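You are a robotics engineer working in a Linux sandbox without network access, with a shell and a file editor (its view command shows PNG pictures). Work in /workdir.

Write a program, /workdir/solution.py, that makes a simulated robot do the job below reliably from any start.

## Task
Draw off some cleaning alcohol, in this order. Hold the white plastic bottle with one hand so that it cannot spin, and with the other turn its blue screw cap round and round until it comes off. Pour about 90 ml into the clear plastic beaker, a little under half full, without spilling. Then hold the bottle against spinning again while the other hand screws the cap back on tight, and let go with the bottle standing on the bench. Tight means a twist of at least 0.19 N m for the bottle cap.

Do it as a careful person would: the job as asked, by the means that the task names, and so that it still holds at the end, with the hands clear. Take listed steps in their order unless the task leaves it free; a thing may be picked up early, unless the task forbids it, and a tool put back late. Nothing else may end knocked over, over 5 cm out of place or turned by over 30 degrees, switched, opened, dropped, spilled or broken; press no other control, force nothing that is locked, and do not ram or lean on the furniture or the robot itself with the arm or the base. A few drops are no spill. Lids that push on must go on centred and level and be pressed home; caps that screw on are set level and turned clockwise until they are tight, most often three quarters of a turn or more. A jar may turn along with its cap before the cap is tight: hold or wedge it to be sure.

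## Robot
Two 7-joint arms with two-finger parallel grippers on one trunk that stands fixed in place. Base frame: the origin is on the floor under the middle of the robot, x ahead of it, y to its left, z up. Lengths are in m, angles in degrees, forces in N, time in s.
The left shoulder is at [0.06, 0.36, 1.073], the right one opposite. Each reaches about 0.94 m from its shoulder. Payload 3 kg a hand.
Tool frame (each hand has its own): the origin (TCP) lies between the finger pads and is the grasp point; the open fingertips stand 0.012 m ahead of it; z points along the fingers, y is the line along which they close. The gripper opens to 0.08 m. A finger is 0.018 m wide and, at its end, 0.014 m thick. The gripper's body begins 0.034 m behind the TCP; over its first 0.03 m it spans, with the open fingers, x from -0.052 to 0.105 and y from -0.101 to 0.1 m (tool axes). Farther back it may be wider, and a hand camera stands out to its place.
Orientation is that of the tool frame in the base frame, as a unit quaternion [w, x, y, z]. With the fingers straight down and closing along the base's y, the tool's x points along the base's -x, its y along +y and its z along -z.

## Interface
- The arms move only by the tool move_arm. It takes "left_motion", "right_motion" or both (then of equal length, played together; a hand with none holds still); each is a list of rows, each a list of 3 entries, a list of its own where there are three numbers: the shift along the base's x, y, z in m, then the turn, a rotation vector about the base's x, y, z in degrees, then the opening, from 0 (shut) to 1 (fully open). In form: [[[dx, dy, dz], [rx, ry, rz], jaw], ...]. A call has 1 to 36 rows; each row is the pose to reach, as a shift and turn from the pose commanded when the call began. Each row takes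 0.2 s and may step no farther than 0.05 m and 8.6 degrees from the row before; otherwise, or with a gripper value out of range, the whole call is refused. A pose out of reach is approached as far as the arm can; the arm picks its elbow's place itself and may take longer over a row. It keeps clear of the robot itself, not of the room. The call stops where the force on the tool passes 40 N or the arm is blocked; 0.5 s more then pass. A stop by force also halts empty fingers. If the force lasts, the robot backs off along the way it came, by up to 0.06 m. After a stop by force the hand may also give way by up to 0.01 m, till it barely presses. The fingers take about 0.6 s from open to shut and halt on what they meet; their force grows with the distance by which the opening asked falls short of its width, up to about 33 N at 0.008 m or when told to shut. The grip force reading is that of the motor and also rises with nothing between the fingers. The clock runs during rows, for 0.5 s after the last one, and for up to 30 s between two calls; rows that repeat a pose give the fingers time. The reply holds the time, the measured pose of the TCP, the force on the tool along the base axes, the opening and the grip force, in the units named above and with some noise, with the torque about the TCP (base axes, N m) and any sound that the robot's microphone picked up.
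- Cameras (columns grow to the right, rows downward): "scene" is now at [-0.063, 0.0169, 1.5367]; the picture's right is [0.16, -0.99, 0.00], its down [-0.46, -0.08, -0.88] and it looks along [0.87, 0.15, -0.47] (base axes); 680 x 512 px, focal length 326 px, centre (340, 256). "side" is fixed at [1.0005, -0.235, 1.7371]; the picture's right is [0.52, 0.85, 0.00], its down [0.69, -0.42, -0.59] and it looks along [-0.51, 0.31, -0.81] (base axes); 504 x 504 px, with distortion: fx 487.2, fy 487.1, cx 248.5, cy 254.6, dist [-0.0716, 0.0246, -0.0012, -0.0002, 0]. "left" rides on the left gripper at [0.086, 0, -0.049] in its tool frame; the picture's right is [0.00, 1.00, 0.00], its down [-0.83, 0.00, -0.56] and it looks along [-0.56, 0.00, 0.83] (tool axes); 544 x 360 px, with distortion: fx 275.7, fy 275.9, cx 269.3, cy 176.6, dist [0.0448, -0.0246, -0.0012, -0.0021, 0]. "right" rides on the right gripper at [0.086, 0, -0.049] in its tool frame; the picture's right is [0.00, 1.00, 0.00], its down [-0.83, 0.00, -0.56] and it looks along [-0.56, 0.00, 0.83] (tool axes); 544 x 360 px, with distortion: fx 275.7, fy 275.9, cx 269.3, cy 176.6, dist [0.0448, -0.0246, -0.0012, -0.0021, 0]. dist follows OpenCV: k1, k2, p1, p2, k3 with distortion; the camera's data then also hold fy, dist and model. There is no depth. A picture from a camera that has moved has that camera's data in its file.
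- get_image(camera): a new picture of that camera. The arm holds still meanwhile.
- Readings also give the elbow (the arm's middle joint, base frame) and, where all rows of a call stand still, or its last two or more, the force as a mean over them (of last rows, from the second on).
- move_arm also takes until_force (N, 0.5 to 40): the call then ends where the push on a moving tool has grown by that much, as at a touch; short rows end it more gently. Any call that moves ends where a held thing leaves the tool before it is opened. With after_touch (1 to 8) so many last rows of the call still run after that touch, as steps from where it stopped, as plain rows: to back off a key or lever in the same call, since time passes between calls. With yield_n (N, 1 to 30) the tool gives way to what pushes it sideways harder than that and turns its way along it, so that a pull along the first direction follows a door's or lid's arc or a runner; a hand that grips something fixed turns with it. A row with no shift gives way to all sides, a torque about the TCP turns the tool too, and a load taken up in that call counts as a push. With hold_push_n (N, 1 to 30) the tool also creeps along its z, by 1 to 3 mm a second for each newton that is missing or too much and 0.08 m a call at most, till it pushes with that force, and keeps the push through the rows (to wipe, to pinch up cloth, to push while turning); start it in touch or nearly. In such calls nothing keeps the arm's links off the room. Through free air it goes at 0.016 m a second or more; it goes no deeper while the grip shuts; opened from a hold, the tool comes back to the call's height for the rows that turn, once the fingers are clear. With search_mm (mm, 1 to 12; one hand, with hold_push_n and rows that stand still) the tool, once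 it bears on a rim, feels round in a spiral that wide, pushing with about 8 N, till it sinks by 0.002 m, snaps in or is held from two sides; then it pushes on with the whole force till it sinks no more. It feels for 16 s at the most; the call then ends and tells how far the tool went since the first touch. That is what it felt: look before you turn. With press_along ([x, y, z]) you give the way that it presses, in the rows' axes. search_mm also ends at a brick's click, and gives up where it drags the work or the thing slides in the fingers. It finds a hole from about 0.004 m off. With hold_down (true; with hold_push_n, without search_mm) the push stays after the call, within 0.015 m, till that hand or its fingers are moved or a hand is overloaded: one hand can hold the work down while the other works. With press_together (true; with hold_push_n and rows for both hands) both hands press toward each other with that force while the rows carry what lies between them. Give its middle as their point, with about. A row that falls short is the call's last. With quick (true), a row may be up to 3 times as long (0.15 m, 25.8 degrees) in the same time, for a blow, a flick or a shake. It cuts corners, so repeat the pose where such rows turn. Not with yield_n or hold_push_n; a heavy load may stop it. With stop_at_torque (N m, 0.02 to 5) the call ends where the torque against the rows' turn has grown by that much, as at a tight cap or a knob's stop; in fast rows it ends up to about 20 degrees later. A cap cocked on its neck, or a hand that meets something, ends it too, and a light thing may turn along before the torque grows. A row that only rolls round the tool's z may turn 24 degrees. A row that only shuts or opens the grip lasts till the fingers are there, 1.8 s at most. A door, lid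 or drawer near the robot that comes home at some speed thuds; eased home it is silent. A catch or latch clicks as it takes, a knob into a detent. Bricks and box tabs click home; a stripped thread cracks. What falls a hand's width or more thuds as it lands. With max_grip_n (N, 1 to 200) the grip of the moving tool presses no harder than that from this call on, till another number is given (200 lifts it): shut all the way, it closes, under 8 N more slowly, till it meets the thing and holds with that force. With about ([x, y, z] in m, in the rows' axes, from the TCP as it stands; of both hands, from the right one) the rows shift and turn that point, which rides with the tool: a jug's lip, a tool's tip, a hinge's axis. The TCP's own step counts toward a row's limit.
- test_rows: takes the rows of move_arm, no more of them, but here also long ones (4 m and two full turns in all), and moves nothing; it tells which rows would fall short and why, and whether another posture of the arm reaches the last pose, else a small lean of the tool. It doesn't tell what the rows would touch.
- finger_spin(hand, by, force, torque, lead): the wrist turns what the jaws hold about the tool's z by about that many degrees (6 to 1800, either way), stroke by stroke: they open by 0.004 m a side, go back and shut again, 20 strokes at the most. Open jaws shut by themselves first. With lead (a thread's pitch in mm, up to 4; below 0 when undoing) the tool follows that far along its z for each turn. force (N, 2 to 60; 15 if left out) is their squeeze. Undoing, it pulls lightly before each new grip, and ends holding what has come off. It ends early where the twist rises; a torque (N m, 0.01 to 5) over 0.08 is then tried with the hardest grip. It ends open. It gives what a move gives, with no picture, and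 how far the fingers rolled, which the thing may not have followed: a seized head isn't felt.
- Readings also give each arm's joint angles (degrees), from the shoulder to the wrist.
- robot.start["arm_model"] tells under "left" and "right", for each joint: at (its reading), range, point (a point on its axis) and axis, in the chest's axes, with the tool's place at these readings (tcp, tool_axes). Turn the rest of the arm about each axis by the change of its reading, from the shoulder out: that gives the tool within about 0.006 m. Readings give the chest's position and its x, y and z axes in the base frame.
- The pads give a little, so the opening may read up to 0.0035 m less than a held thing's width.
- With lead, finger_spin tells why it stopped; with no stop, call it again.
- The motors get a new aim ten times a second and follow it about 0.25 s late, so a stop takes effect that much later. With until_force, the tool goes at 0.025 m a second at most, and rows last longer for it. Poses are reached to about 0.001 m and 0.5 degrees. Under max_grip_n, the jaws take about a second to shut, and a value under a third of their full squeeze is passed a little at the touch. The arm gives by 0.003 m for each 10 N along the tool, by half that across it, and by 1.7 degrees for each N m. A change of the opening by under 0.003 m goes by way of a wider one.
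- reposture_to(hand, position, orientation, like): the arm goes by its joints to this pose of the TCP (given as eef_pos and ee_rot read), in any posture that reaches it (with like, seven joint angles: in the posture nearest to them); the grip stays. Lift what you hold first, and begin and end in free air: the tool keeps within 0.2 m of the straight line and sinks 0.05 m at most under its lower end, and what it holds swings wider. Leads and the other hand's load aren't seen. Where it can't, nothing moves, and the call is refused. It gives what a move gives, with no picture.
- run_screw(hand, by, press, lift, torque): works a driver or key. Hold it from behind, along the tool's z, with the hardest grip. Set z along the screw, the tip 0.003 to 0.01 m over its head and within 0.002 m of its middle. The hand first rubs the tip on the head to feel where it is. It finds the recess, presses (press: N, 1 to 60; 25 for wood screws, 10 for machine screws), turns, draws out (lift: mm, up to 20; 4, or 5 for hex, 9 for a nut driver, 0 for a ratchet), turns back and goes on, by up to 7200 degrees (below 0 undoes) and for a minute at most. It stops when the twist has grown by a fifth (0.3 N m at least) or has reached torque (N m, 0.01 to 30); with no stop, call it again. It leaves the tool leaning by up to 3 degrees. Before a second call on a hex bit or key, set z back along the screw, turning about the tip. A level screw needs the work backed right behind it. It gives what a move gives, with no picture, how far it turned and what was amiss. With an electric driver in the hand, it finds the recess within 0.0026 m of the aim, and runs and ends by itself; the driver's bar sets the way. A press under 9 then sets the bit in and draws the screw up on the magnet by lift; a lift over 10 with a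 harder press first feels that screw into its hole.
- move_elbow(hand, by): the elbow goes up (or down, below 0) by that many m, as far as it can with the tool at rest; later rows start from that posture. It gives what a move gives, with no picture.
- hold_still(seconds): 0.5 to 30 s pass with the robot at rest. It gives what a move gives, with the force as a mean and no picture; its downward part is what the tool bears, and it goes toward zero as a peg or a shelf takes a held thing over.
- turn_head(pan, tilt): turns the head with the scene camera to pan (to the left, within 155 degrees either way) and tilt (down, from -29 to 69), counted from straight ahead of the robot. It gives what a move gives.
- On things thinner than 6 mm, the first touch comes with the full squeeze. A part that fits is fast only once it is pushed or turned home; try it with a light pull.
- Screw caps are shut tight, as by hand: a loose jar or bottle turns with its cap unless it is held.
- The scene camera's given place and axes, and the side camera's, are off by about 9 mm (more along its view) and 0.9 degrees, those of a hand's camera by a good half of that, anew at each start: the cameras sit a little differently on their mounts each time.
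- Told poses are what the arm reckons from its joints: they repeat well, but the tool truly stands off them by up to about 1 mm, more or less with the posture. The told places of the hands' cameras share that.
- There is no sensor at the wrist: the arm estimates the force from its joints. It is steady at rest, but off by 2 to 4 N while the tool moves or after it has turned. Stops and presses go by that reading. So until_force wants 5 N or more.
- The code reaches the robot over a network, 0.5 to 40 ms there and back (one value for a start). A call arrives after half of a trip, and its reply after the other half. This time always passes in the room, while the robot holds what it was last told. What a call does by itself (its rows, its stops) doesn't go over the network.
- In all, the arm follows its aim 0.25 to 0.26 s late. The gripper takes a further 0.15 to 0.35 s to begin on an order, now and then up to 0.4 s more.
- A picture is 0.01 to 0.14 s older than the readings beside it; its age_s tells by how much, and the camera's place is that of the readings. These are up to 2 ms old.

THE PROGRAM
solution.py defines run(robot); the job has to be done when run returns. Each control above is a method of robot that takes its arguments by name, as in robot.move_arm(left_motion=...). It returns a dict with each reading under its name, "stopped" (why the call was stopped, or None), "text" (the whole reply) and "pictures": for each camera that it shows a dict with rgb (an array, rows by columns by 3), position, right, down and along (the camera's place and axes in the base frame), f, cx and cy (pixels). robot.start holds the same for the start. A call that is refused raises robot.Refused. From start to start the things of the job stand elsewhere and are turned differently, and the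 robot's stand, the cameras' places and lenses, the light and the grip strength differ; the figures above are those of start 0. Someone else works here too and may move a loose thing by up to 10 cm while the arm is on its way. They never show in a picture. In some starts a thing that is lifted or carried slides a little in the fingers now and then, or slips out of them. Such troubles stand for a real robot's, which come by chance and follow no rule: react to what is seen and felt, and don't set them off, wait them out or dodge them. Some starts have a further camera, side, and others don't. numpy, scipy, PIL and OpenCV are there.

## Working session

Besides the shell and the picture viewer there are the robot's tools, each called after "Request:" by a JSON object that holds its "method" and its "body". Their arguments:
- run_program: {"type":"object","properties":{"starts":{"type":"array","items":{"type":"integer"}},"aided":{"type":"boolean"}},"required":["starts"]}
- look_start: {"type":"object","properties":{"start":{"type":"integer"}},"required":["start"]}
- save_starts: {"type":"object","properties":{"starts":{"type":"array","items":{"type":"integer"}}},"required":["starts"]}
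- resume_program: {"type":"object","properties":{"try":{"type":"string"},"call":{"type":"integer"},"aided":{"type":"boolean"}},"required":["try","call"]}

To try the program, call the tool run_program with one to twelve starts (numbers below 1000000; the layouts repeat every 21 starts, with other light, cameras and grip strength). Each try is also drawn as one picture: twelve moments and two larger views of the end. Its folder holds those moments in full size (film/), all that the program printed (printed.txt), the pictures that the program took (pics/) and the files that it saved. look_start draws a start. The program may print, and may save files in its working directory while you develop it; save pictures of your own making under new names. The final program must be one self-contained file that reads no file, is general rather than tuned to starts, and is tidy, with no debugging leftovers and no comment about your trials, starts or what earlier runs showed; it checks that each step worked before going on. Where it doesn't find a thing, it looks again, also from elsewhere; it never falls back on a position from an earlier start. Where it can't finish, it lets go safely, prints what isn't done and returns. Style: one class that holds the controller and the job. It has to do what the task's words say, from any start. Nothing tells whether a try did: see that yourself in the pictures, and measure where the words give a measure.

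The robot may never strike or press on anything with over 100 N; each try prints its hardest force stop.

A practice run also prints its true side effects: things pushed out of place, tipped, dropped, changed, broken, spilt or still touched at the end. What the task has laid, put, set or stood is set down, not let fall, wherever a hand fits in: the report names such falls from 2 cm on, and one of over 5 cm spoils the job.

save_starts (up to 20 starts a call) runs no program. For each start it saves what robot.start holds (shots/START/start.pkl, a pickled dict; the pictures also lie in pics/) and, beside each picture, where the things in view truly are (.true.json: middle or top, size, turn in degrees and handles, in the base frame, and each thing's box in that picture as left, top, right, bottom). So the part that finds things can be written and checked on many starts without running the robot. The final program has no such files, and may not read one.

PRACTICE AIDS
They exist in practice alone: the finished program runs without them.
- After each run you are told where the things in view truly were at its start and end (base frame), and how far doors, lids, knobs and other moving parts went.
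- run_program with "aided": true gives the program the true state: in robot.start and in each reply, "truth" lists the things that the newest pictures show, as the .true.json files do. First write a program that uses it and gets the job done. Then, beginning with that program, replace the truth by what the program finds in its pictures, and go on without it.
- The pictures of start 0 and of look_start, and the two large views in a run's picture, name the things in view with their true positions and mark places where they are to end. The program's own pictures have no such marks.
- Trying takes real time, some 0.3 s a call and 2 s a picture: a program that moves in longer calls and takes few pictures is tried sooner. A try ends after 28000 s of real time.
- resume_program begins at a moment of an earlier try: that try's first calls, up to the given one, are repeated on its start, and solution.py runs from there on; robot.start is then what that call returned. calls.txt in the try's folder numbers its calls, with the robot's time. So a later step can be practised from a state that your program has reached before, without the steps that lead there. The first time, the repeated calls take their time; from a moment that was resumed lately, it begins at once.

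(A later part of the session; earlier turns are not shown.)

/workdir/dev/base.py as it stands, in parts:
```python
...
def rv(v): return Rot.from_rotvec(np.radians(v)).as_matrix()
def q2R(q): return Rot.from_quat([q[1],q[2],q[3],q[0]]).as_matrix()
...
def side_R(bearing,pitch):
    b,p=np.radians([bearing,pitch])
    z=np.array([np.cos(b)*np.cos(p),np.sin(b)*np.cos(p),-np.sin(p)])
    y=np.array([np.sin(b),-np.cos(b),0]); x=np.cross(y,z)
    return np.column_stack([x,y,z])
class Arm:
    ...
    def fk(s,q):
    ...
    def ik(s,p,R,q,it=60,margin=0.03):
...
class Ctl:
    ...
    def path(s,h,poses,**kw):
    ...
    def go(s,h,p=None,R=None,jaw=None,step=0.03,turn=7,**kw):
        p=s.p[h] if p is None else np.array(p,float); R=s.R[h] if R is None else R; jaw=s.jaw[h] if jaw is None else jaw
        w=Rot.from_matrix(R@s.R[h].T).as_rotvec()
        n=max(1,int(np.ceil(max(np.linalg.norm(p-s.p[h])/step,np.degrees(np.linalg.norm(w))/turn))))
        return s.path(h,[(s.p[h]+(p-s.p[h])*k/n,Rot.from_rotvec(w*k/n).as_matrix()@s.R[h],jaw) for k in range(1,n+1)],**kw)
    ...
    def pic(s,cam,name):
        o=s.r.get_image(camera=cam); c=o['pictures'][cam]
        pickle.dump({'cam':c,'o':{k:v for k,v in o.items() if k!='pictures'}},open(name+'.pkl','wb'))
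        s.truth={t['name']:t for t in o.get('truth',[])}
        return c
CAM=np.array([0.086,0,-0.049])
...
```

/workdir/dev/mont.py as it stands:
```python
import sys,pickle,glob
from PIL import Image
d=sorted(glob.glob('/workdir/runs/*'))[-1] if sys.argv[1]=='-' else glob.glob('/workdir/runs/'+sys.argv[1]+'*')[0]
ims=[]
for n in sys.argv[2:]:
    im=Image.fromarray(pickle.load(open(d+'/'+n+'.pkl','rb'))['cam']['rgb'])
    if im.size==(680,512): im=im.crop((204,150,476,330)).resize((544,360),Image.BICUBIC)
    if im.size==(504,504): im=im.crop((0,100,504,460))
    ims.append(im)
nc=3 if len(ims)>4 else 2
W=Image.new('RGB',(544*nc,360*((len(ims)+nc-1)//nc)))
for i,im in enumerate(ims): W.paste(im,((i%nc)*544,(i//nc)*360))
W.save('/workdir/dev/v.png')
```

```bash
cd /workdir; python dev/mont.py 014_start3 l0 l1 l2 r0 r1 r2; cp dev/v.png dev/m0.png; python dev/mont.py 014_start4 l0 l1 l2 r0 r1 r2; cp dev/v.png dev/m1.png; python - <<E
import pickle
d=pickle.load(open('runs/014_start3/l0.pkl','rb'))
print({k:v for k,v in d['cam'].items() if k!='rgb'})
print(d['o'])
E
```

```text
{'position': array([0.5122, 0.2428, 1.2604]), 'right': array([ 0.2576,  0.9662, -0.0017]), 'down': array([ 0.7406, -0.1963,  0.6426]), 'along': array([ 0.6206, -0.1668, -0.7661]), 'f': 275.7, 'cx': 269.3, 'cy': 176.6, 'fy': 275.9, 'dist': array([ 0.0448, -0.0246, -0.0012, -0.0021,  0.    ]), 'model': 'radial', 'age_s': 0.037}
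{'stopped': None, 'text': 'taken', 'taken': '', 'truth': [{'name': 'isopropanol bottle', 'centre': [0.799, 0.237, 0.976], 'size': [0.058, 0.058, 0.148], 'yaw': -3.0, 'tilt': 0, 'foot_top_z': [0.902, 1.05]}, {'name': 'plastic beaker', 'centre': [0.909, -0.097, 0.942], 'size': [0.064, 0.062, 0.08], 'yaw': 120.0, 'tilt': 0, 'foot_top_z': [0.902, 0.982]}, {'name': 'bottle cap', 'centre': [0.799, 0.237, 1.045], 'size': [0.032, 0.032, 0.016], 'yaw': -3.0, 'tilt': 0, 'foot_top_z': [1.037, 1.053]}, {'name': 'parts scale tare button', 'centre': [0.712, -0.305, 0.921], 'handles': [[0.712, -0.305, 0.923]], 'moves': 'slides', 'axis': [0.0, 0.0, -1.0], 'now': -0.0, 'shut_open': [0.0, 0.002]}, {'name': 'parts scale', 'centre': [0.798, -0.25, 0.911], 'size': [0.17, 0.22, 0.018], 'yaw': -90.0, 'tilt': 0, 'foot_top_z': [0.902, 0.92]}]}
```

View /workdir/dev/m0.png

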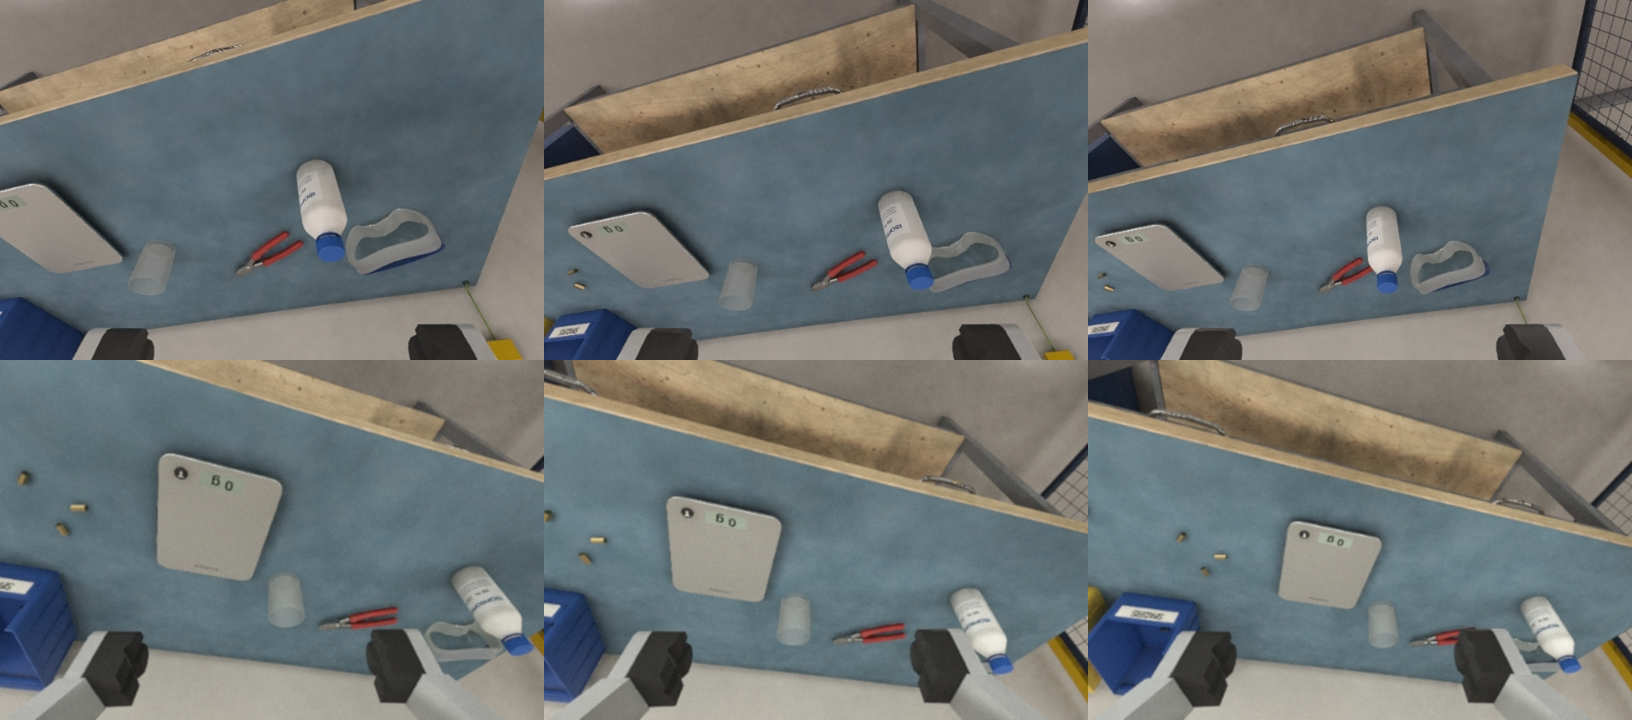

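View /workdir/dev/m1.png

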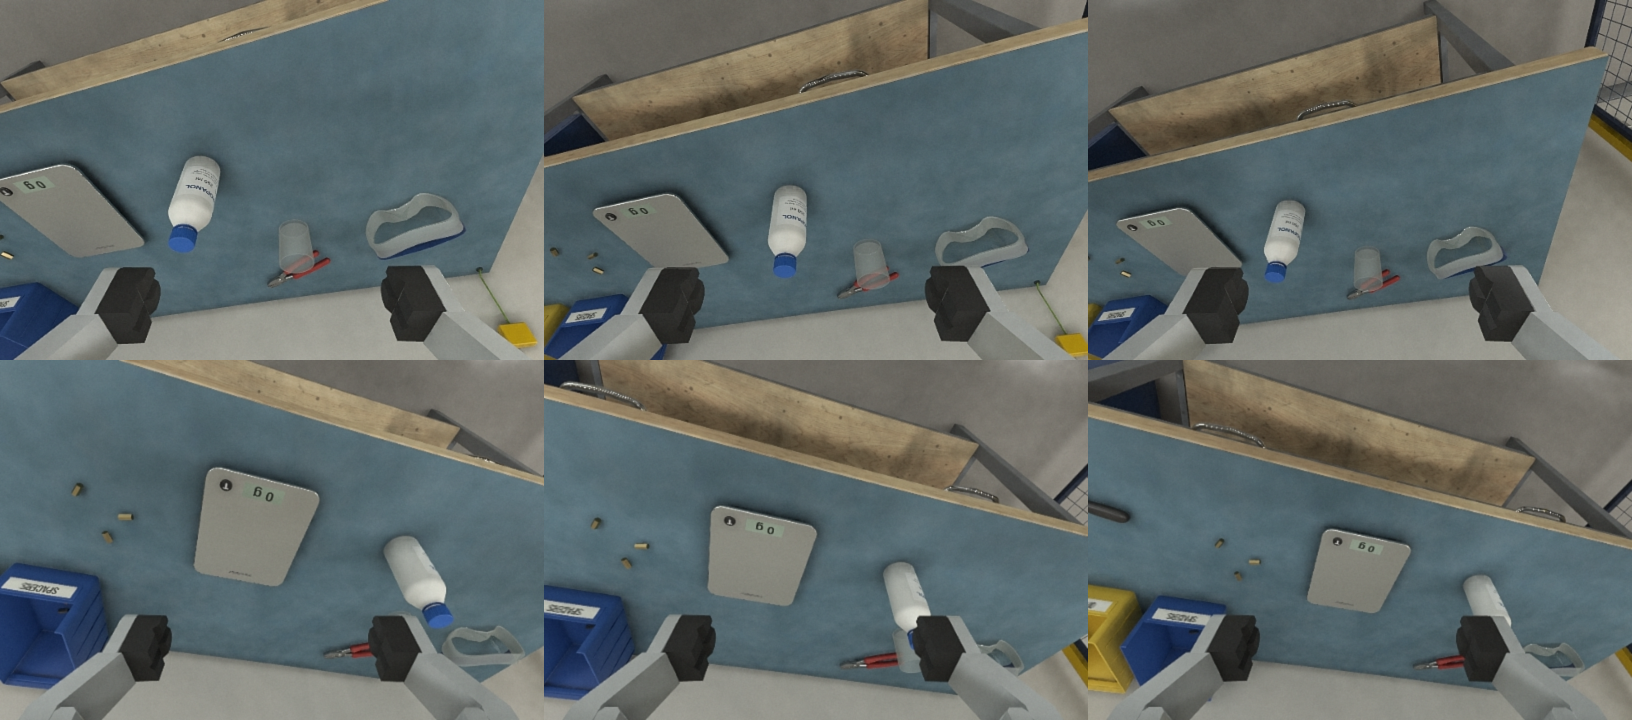

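```bash
cd /workdir; python - <<E
import pickle,sys
sys.path.insert(0,'dev')
from base import *
np.set_printoptions(precision=3,suppress=True,linewidth=200)
for s in range(40):
    st=pickle.load(open(f'shots/{s}/start.pkl','rb'))
    out=[]
    for h in('left','right'):
        c=st['pictures'][h]; R=q2R(st[h+'_ee_rot']); p=np.array(st[h+'_eef_pos'])
        a=R.T@c['along']
        out.append(f"{R.T@(c['position']-p)} tilt {np.degrees(np.arctan2(-a[0],a[2])):.1f} r {R.T@c['right']} f {c['f']:.0f} {c['rgb'].shape[:2]}")
    print(s,' | '.join(out))
E
```

```text
0 [ 0.086 -0.001 -0.048] tilt 34.2 r [-0.002  1.     0.001] f 276 (360, 544) | [ 0.086 -0.    -0.049] tilt 34.3 r [-0.003  1.     0.001] f 276 (360, 544)
1 [ 0.086  0.001 -0.048] tilt 34.3 r [-0.001  1.     0.001] f 276 (360, 544) | [ 0.086 -0.    -0.049] tilt 34.3 r [-0.002  1.     0.001] f 276 (360, 544)
2 [ 0.086  0.001 -0.048] tilt 34.2 r [0.001 1.    0.   ] f 276 (360, 544) | [ 0.086 -0.    -0.049] tilt 34.2 r [-0.001  1.    -0.001] f 276 (360, 544)
3 [ 0.086 -0.    -0.049] tilt 34.1 r [-0.001  1.     0.   ] f 276 (360, 544) | [ 0.086 -0.    -0.049] tilt 34.2 r [-0.001  1.     0.   ] f 276 (360, 544)
4 [ 0.085 -0.    -0.048] tilt 34.2 r [0.001 1.    0.   ] f 276 (360, 544) | [ 0.086  0.    -0.049] tilt 34.2 r [ 0.002  1.    -0.   ] f 276 (360, 544)
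5 [ 0.085  0.    -0.048] tilt 34.2 r [0.002 1.    0.001] f 276 (360, 544) | [ 0.086  0.    -0.049] tilt 34.2 r [0.001 1.    0.001] f 276 (360, 544)
6 [ 0.088 -0.001 -0.047] tilt 34.2 r [-0.001  1.    -0.001] f 276 (360, 544) | [ 0.086  0.    -0.049] tilt 34.1 r [ 0.     1.    -0.001] f 276 (360, 544)
7 [ 0.086 -0.    -0.049] tilt 34.2 r [-0.     1.     0.001] f 276 (360, 544) | [ 0.086  0.    -0.049] tilt 34.2 r [-0.001  1.     0.001] f 276 (360, 544)
8 [ 0.085  0.    -0.048] tilt 34.2 r [0.    1.    0.002] f 276 (360, 544) | [ 0.086  0.    -0.049] tilt 34.2 r [-0.     1.     0.001] f 276 (360, 544)
9 [ 0.086  0.001 -0.048] tilt 34.2 r [0.    1.    0.001] f 276 (360, 544) | [ 0.086  0.    -0.049] tilt 34.1 r [-0.     1.    -0.001] f 276 (360, 544)
10 [ 0.085 -0.    -0.048] tilt 34.2 r [0.001 1.    0.   ] f 276 (360, 544) | [ 0.086  0.001 -0.049] tilt 34.1 r [0.001 1.    0.   ] f 276 (360, 544)
11 [ 0.086  0.001 -0.048] tilt 34.2 r [0.001 1.    0.001] f 276 (360, 544) | [ 0.086  0.    -0.049] tilt 34.1 r [0. 1. 0.] f 276 (360, 544)
12 [ 0.086  0.    -0.049] tilt 34.2 r [ 0.  1. -0.] f 276 (360, 544) | [ 0.086  0.    -0.049] tilt 34.2 r [-0.001  1.    -0.001] f 276 (360, 544)
13 [ 0.086  0.001 -0.048] tilt 34.1 r [0.002 1.    0.001] f 276 (360, 544) | [ 0.087 -0.001 -0.049] tilt 34.2 r [0.001 1.    0.001] f 276 (360, 544)
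14 [ 0.086 -0.001 -0.048] tilt 34.2 r [ 0.001  1.    -0.001] f 276 (360, 544) | [ 0.086  0.    -0.049] tilt 34.1 r [0.001 1.    0.   ] f 276 (360, 544)
15 [ 0.086  0.001 -0.048] tilt 34.2 r [ 0.  1. -0.] f 276 (360, 544) | [ 0.086 -0.    -0.049] tilt 34.2 r [ 0.     1.    -0.001] f 276 (360, 544)
16 [ 0.086  0.001 -0.048] tilt 34.2 r [-0.001  1.     0.   ] f 276 (360, 544) | [ 0.086  0.    -0.049] tilt 34.3 r [-0.001  1.     0.001] f 276 (360, 544)
17 [ 0.087  0.    -0.048] tilt 34.1 r [-0.001  1.     0.   ] f 276 (360, 544) | [ 0.087 -0.    -0.049] tilt 34.2 r [-0.001  1.    -0.   ] f 276 (360, 544)
18 [ 0.086 -0.    -0.048] tilt 34.2 r [0.001 1.    0.   ] f 276 (360, 544) | [ 0.083 -0.    -0.044] tilt 34.2 r [ 0.  1. -0.] f 276 (360, 544)
19 [ 0.086  0.001 -0.048] tilt 34.1 r [0. 1. 0.] f 276 (360, 544) | [ 0.087  0.    -0.049] tilt 34.2 r [-0.     1.     0.001] f 276 (360, 544)
20 [ 0.086  0.    -0.048] tilt 34.2 r [ 0.     1.    -0.002] f 276 (360, 544) | [ 0.086  0.    -0.049] tilt 34.2 r [ 0.     1.    -0.001] f 276 (360, 544)
21 [ 0.086  0.001 -0.048] tilt 34.2 r [-0.     1.    -0.001] f 276 (360, 544) | [ 0.086  0.    -0.049] tilt 34.2 r [-0.002  1.    -0.   ] f 276 (360, 544)
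22 [ 0.086  0.001 -0.048] tilt 34.1 r [-0.  1.  0.] f 276 (360, 544) | [ 0.086  0.    -0.049] tilt 34.3 r [ 0.001  1.    -0.   ] f 276 (360, 544)
23 [ 0.086 -0.001 -0.048] tilt 34.1 r [-0.001  1.    -0.002] f 276 (360, 544) | [ 0.086  0.    -0.049] tilt 34.2 r [-0.001  1.    -0.002] f 276 (360, 544)
24 [ 0.086 -0.    -0.048] tilt 34.3 r [0.    1.    0.001] f 276 (360, 544) | [ 0.086 -0.    -0.049] tilt 34.2 r [-0.001  1.    -0.001] f 276 (360, 544)
25 [ 0.086 -0.    -0.048] tilt 34.2 r [-0.  1.  0.] f 276 (360, 544) | [ 0.086  0.    -0.049] tilt 34.2 r [-0.  1.  0.] f 276 (360, 544)
26 [ 0.085 -0.    -0.048] tilt 34.3 r [0.001 1.    0.   ] f 276 (360, 544) | [ 0.086  0.001 -0.049] tilt 34.3 r [0.002 1.    0.001] f 276 (360, 544)
27 [ 0.086  0.    -0.049] tilt 34.2 r [0.002 1.    0.001] f 276 (360, 544) | [ 0.086  0.    -0.048] tilt 34.2 r [0.001 1.    0.001] f 276 (360, 544)
28 [ 0.086  0.001 -0.049] tilt 34.3 r [-0.001  1.     0.001] f 276 (360, 544) | [ 0.086  0.    -0.049] tilt 34.3 r [-0.001  1.     0.001] f 276 (360, 544)
29 [ 0.085 -0.    -0.048] tilt 34.2 r [-0.  1. -0.] f 276 (360, 544) | [ 0.085  0.001 -0.049] tilt 34.2 r [-0.001  1.    -0.   ] f 276 (360, 544)
30 [ 0.086  0.    -0.048] tilt 34.3 r [-0.001  1.    -0.001] f 276 (360, 544) | [ 0.086  0.    -0.049] tilt 34.2 r [-0.001  1.     0.   ] f 276 (360, 544)
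31 [ 0.086  0.    -0.048] tilt 34.3 r [0.002 1.    0.   ] f 276 (360, 544) | [ 0.086  0.    -0.049] tilt 34.2 r [0.001 1.    0.001] f 276 (360, 544)
32 [ 0.085 -0.    -0.048] tilt 34.0 r [ 0.002  1.    -0.   ] f 276 (360, 544) | [ 0.086  0.    -0.049] tilt 34.0 r [ 0.     1.    -0.001] f 276 (360, 544)
33 [ 0.086  0.001 -0.048] tilt 34.2 r [-0.001  1.    -0.001] f 276 (360, 544) | [ 0.086  0.    -0.049] tilt 34.2 r [-0.     1.    -0.001] f 276 (360, 544)
34 [ 0.086 -0.    -0.048] tilt 34.2 r [-0.     1.     0.001] f 276 (360, 544) | [ 0.086  0.    -0.049] tilt 34.2 r [-0.001  1.     0.001] f 276 (360, 544)
35 [ 0.086  0.001 -0.049] tilt 34.2 r [ 0.001  1.    -0.002] f 276 (360, 544) | [ 0.086 -0.    -0.049] tilt 34.2 r [ 0.     1.    -0.002] f 276 (360, 544)
36 [ 0.086  0.    -0.048] tilt 34.3 r [ 0.     1.    -0.003] f 276 (360, 544) | [ 0.086 -0.    -0.049] tilt 34.3 r [-0.001  1.    -0.002] f 276 (360, 544)
37 [ 0.087 -0.    -0.048] tilt 34.2 r [-0.001  1.     0.002] f 276 (360, 544) | [ 0.086 -0.001 -0.049] tilt 34.2 r [0.001 1.    0.002] f 276 (360, 544)
38 [ 0.086  0.    -0.048] tilt 34.2 r [ 0.001  1.    -0.001] f 276 (360, 544) | [ 0.086  0.    -0.049] tilt 34.2 r [ 0.001  1.    -0.   ] f 276 (360, 544)
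39 [ 0.087 -0.    -0.048] tilt 34.1 r [-0.001  1.    -0.001] f 276 (360, 544) | [ 0.086 -0.001 -0.049] tilt 34.1 r [-0.001  1.    -0.001] f 276 (360, 544)
```

```bash
cd /workdir; python - <<E
import pickle,sys
from PIL import Image
W=Image.new('RGB',(544*3,150*8))
k=0
for s in range(12):
    st=pickle.load(open(f'shots/{s}/start.pkl','rb'))
    for h in('left','right'):
        W.paste(Image.fromarray(st['pictures'][h]['rgb'][210:]),((k%3)*544,(k//3)*150)); k+=1
W.save('dev/v.png')
E
```

```text
(no output)
```

View /workdir/dev/v.png

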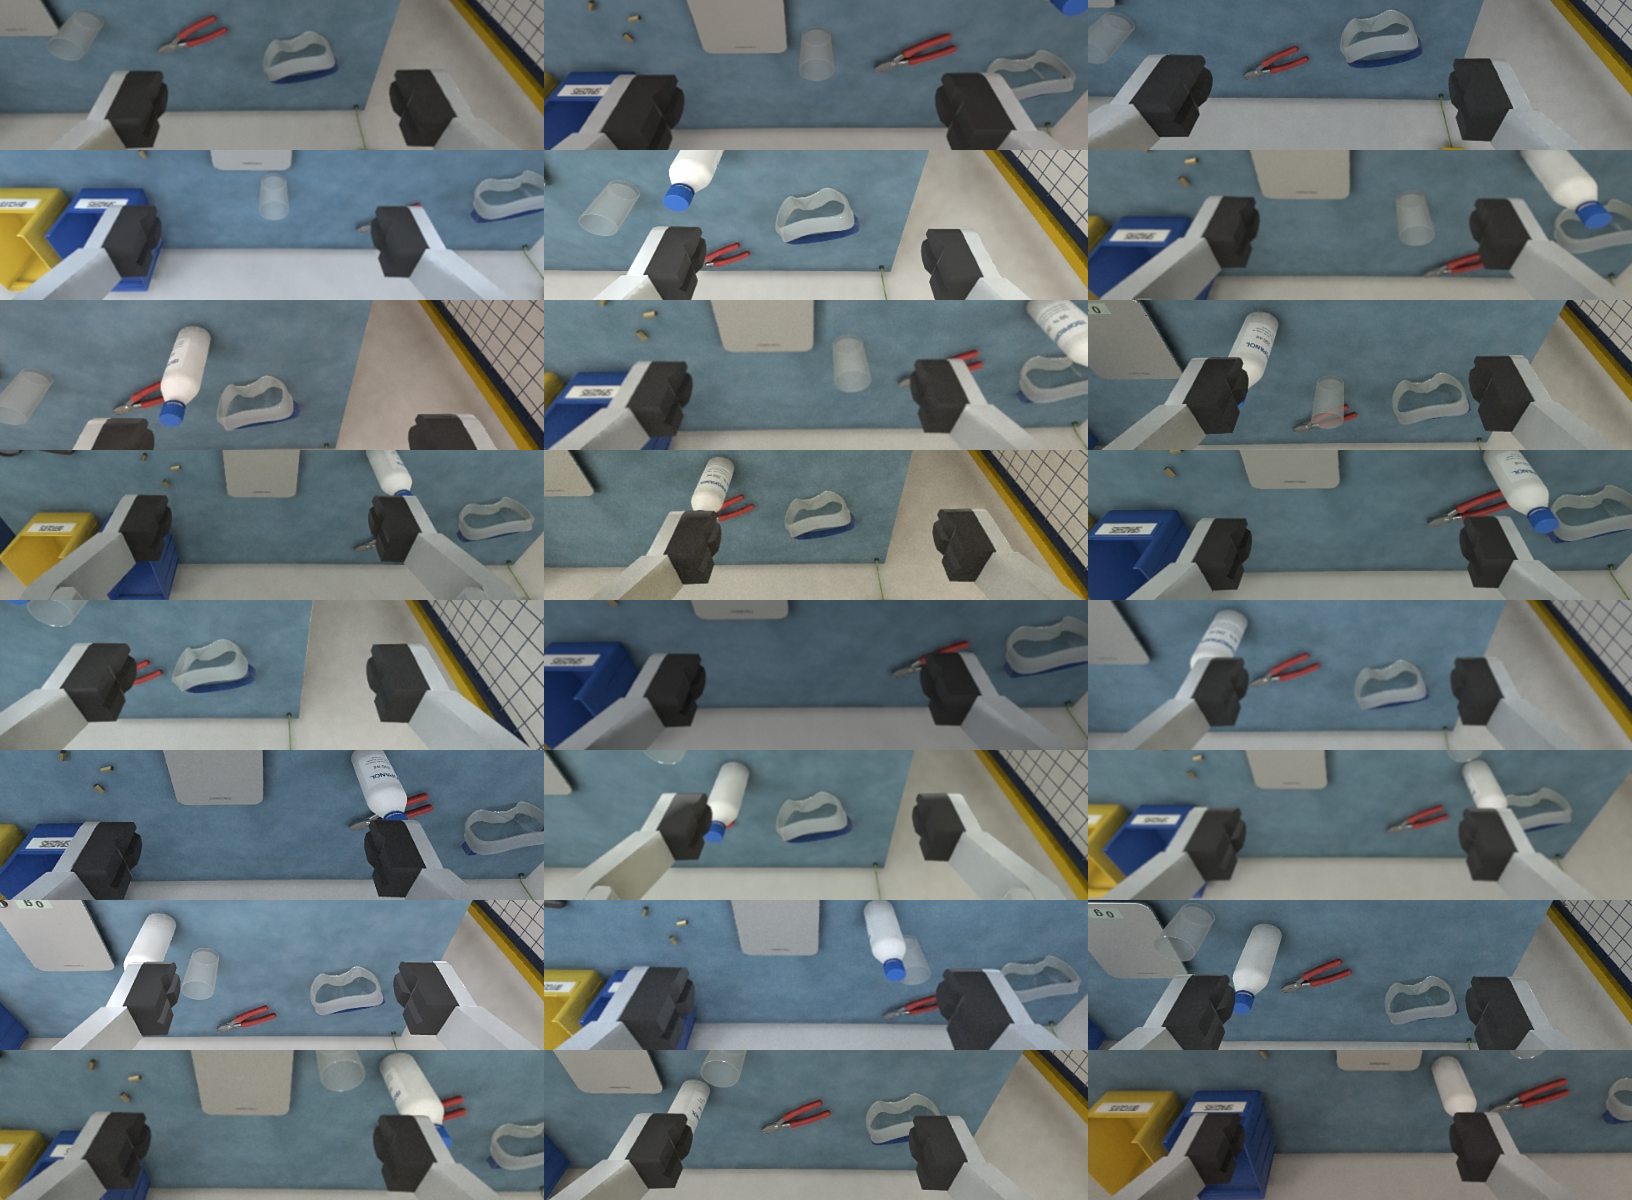

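```bash
cd /workdir; ls runs/004_start12 runs/008_start12 runs/008_start12/film runs/012_start43 | tr '\n' ' '; python dev/mont.py 004_start12 l1 l2 l3 l5 r1 r3; cp dev/v.png dev/m0.png; cat dev/e8.py | head -60
```

```text
runs/004_start12: calls.txt film film.png l0.pkl l1.pkl l2.pkl l3.pkl l4.pkl l5.pkl pics printed.txt r0.pkl r1.pkl r2.pkl r3.pkl s2.pkl s3.pkl solution.py  runs/008_start12: calls.txt d86.pkl d90.pkl d94.pkl film film.png l86.pkl l90.pkl l94.pkl p0.pkl p85.pkl p86.pkl p87.pkl p88.pkl p89.pkl p90.pkl p91.pkl p92.pkl p93.pkl p94.pkl p95.pkl p96.pkl pics printed.txt q85.pkl q86.pkl q87.pkl q88.pkl q89.pkl q90.pkl q91.pkl q92.pkl q93.pkl q94.pkl q95.pkl q96.pkl r2.pkl s86.pkl s90.pkl s94.pkl solution.py  runs/008_start12/film: 00_131s.png 01_140s.png 02_149s.png 03_158s.png 04_167s.png 05_178s.png 06_200s.png 07_204s.png 08_217s.png 09_222s.png 10_234s.png 11_237s.png  runs/012_start43: calls.txt film film.png log.txt pics printed.txt solution.py def T(c): return {t['name']:t for t in c.last.get('truth',[])}
def log(c,tag,h='left'):
    t=T(c); o=c.last; b=t.get('isopropanol bottle'); k=t.get('plastic beaker')
    rel=None if b is None else np.round(q2R(o[h+'_ee_rot']).T@(np.array(b['centre'])-o[h+'_eef_pos'])*1000).tolist()
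    print(tag,o['clock'],o['stopped'],'B',b and (b['centre'],b['tilt'],b['yaw']),rel,'K',k and k['centre'],'w',o[h+'_gripper_width'],o[h+'_grip_force'],[l for l in o['text'].split('\n') if not l.startswith(('left','right','chest','head','clock'))],file=open('log.txt','a'))
def run(robot):
    c=Ctl(robot); up=np.array([0,0,1.]); log(c,'start')
    R=side_R(-65,0); z=R[:,2]
    c.go('right',[0.45,-0.3,1.25]); log(c,'right')
    def g():
        b=np.array(T(c)['isopropanol bottle']['centre']); b[2]=0.902+0.065; return b
    c.go('left',g()-0.12*z+up*0.15,R); log(c,'pre')
    c.go('left',g()-0.10*z+up*0.04,R); log(c,'pre')
    c.go('left',g()-0.06*z,R); log(c,'pre')
    c.go('left',g(),R,step=0.01); log(c,'at')
    c.go('left',jaw=0,max_grip_n=16); log(c,'shut'); p=c.p['left']
    c.go('left',p+up*0.03,step=0.01); log(c,'lift')
    for i in range(3):
        c.go('left',p+[0,0.1,0.03],step=0.015); log(c,'a')
        c.go('left',p+[0,0,0.03],step=0.015); log(c,'b')
    for i in range(3):
        c.go('left',p+[0,0,0.12],step=0.015); log(c,'c')
        c.go('left',p+[0,0.1,0.12],step=0.015); log(c,'d')
    c.go('left',p+[0,0.1,0.0],step=0.015); log(c,'down')
    c.go('left',jaw=1); c.go('left',c.p['left']-0.08*z); log(c,'end')
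```

View /workdir/dev/m0.png

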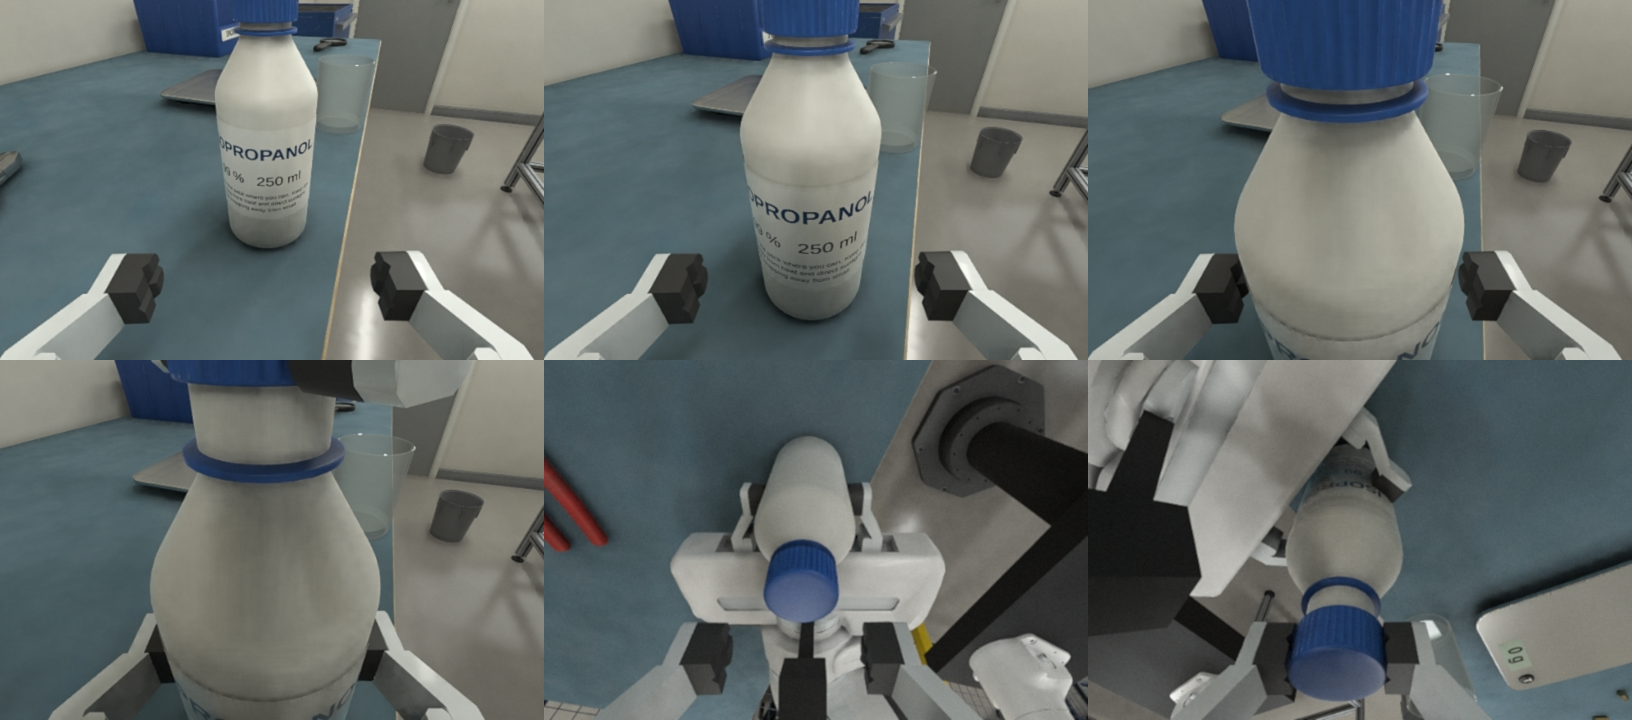

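View /workdir/runs/008_start12/film.png

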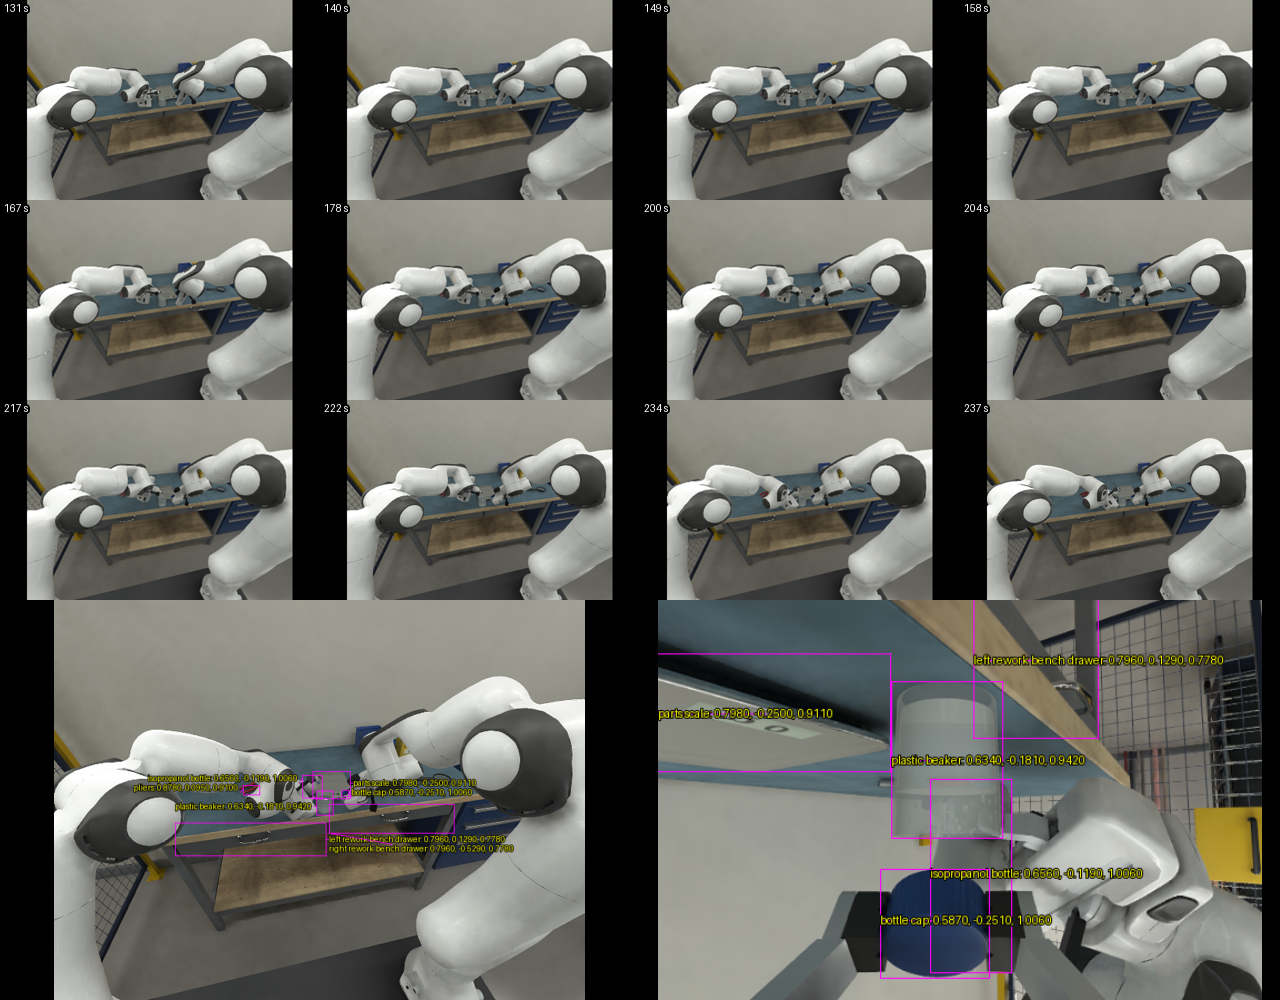

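```bash
cd /workdir; cat > dev/t1.py <<'E'
import pickle,sys
sys.path.insert(0,'dev')
from base import *
np.set_printoptions(precision=3,suppress=True,linewidth=200)
V=[((0.52,0.22,1.22),-15,90,180),((0.68,0.30,1.20),-5,70,90*int(sys.argv[1])),((0.72,0.17,1.19),-15,50,0),((0.56,0.16,1.16),-10,20,0)]
for s in (0,3):
  st=pickle.load(open(f'shots/{s}/start.pkl','rb'))
  for h,sg in(('left',1),('right',-1)):
    A=Arm(st,h); q=np.radians(st[h+'_joint angles'])[None]
    if s==0: print(np.degrees(A.lim).T); print(A.pt); print(A.ax)
    p,R,_,_=A.fk(q); p=p[0];R=R[0]
    for (x,y,z),b,pi,ro in V:
        p1=np.array([x,sg*y,z]); R1=side_R(sg*b,pi)@rv([0,0,sg*ro]); w=Rot.from_matrix(R1@R.T).as_rotvec()
        for k in range(1,16):
            q,e=A.ik(p+(p1-p)*k/15,Rot.from_rotvec(w*k/15).as_matrix()@R,q,it=8)
        p,R=p1,R1
        print(s,h,np.degrees(q[0]).round(),e.round(4),'cam',p+R@CAM,R@[-.56,0,.83])
E
python dev/t1.py 1; python dev/t1.py -1 | tail -8
```

```text
[[-164.  -99. -164.    6. -164.  -33. -209.]
 [ 164.   99.  164.  174.  164.  179.  119.]]
[[ 0.06   0.36   1.073]
 [ 0.06   0.36   1.073]
 [-0.047  0.368  1.37 ]
 [ 0.03   0.356  1.398]
 [ 0.405  0.296  1.495]
 [ 0.405  0.296  1.495]
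 [ 0.492  0.282  1.388]]
[[ 0.     0.    -1.   ]
 [ 0.079  0.997  0.   ]
 [ 0.338 -0.027 -0.941]
 [ 0.152  0.988  0.026]
 [-0.988  0.153 -0.039]
 [ 0.153  0.988  0.   ]
 [ 0.001 -0.     1.   ]]
0 left [  9. -15.   7. 113.   2.  82.   0.] [0.] cam [0.437 0.242 1.269] [ 0.541 -0.145 -0.83 ]
0 left [ -2.  -1.   8. 107.  -0.  54.  91.] [0.] cam [0.656 0.216 1.246] [ 0.332  0.533 -0.78 ]
0 left [ 29.   4. -13. 112.   1.  24. 117.] [0.329] cam [0.753 0.161 1.283] [ 0.101 -0.027 -0.996]
0 left [-47. -49.  72. 137. 132.  13.  93.] [0.] cam [0.544 0.163 1.258] [ 0.579 -0.102 -0.81 ]
[[-164.  -99. -164.    6. -164.  -33. -209.]
 [ 164.   99.  164.  174.  164.  179.  119.]]
[[ 0.06  -0.36   1.073]
 [ 0.06  -0.36   1.073]
 [-0.012 -0.387  1.379]
 [ 0.057 -0.347  1.399]
 [ 0.395 -0.155  1.46 ]
 [ 0.395 -0.155  1.46 ]
 [ 0.472 -0.113  1.353]]
[[ 0.     0.     1.   ]
 [-0.349  0.937  0.   ]
 [-0.227 -0.085  0.97 ]
 [-0.489  0.872 -0.039]
 [ 0.872  0.486 -0.055]
 [-0.487  0.873  0.   ]
 [-0.     0.    -1.   ]]
0 right [ 17. -14.  -0. 113.  -0.  82.   2.] [0.] cam [ 0.437 -0.242  1.269] [ 0.541  0.145 -0.83 ]
0 right [  6.  -1.  -1. 107.  -0.  54.  91.] [0.] cam [ 0.656 -0.216  1.246] [ 0.332 -0.533 -0.78 ]
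0 right [ 38.   4. -23. 112.   3.  24. 117.] [0.324] cam [ 0.753 -0.161  1.283] [ 0.101  0.027 -0.996]
0 right [-47. -48.  72. 137. 133.  12.  91.] [0.] cam [ 0.544 -0.163  1.258] [ 0.579  0.102 -0.81 ]
3 left [  8. -15.   8. 113.   2.  82.   0.] [0.] cam [0.437 0.242 1.269] [ 0.541 -0.145 -0.83 ]
3 left [ -2.  -1.   8. 107.  -0.  54.  91.] [0.] cam [0.656 0.216 1.246] [ 0.332  0.533 -0.78 ]
3 left [ 29.   4. -13. 112.   1.  24. 117.] [0.329] cam [0.753 0.161 1.283] [ 0.101 -0.027 -0.996]
3 left [-47. -49.  72. 137. 132.  13.  93.] [0.] cam [0.544 0.163 1.258] [ 0.579 -0.102 -0.81 ]
3 right [ 15. -14.   2. 113.   1.  82.   1.] [0.] cam [ 0.437 -0.242  1.269] [ 0.541  0.145 -0.83 ]
3 right [  4.  -1.   2. 107.  -0.  54.  91.] [0.] cam [ 0.656 -0.216  1.246] [ 0.332 -0.533 -0.78 ]
3 right [ 35.   4. -20. 112.   2.  24. 117.] [0.326] cam [ 0.753 -0.161  1.283] [ 0.101  0.027 -0.996]
3 right [-47. -48.  72. 137. 132.  13.  92.] [0.] cam [ 0.544 -0.163  1.258] [ 0.579  0.102 -0.81 ]
3 left [  8. -15.   8. 113.   2.  82.   0.] [0.] cam [0.437 0.242 1.269] [ 0.541 -0.145 -0.83 ]
3 left [  8.  -1.  -2. 107.  -0.  54. -89.] [0.] cam [0.671 0.387 1.246] [ 0.234 -0.583 -0.78 ]
3 left [  12.    4.    4.  111.   -2.   25. -177.] [0.] cam [0.753 0.161 1.283] [ 0.101 -0.027 -0.996]
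3 left [ -57.  -44.   62.  150.  -42.  -31. -110.] [0.024] cam [0.544 0.163 1.258] [ 0.579 -0.102 -0.81 ]
3 right [ 15. -14.   2. 113.   1.  82.   1.] [0.] cam [ 0.437 -0.242  1.269] [ 0.541  0.145 -0.83 ]
3 right [ 14.  -1.  -9. 107.  -0.  54. -89.] [0.] cam [ 0.671 -0.387  1.246] [ 0.234  0.583 -0.78 ]
3 right [  18.    4.   -2.  111.   -1.   25. -178.] [0.] cam [ 0.753 -0.161  1.283] [ 0.101  0.027 -0.996]
3 right [   3.  -18.   15.  134. -140.    8.  -33.] [0.] cam [ 0.544 -0.163  1.258] [ 0.579  0.102 -0.81 ]
```

```bash
cd /workdir; cat > dev/e10.py <<'E'
V=[((0.52,0.22,1.22),-15,90,180),((0.62,0.24,1.18),-10,95,-140),((0.72,0.20,1.20),-5,75,-80),((0.76,0.17,1.19),-15,50,0),((0.62,0.16,1.15),-10,35,0)]
def run(robot):
    c=Ctl(robot)
    pickle.dump(robot.start,open('start.pkl','wb'))
    for i,((x,y,z),b,pi,ro) in enumerate(V):
        for h,s in(('left',1),('right',-1)):
            c.go(h,[x,s*y,z],side_R(s*b,pi)@rv([0,0,s*ro]),step=0.04,turn=8)
        o=robot.hold_still(seconds=0.5)
        pickle.dump(o,open(f'o{i}.pkl','wb'))
        for h in('left','right'): c.pic(h,h[0]+str(i))
E
cat dev/base.py dev/e10.py > solution.py
```

```text
(no output)
```

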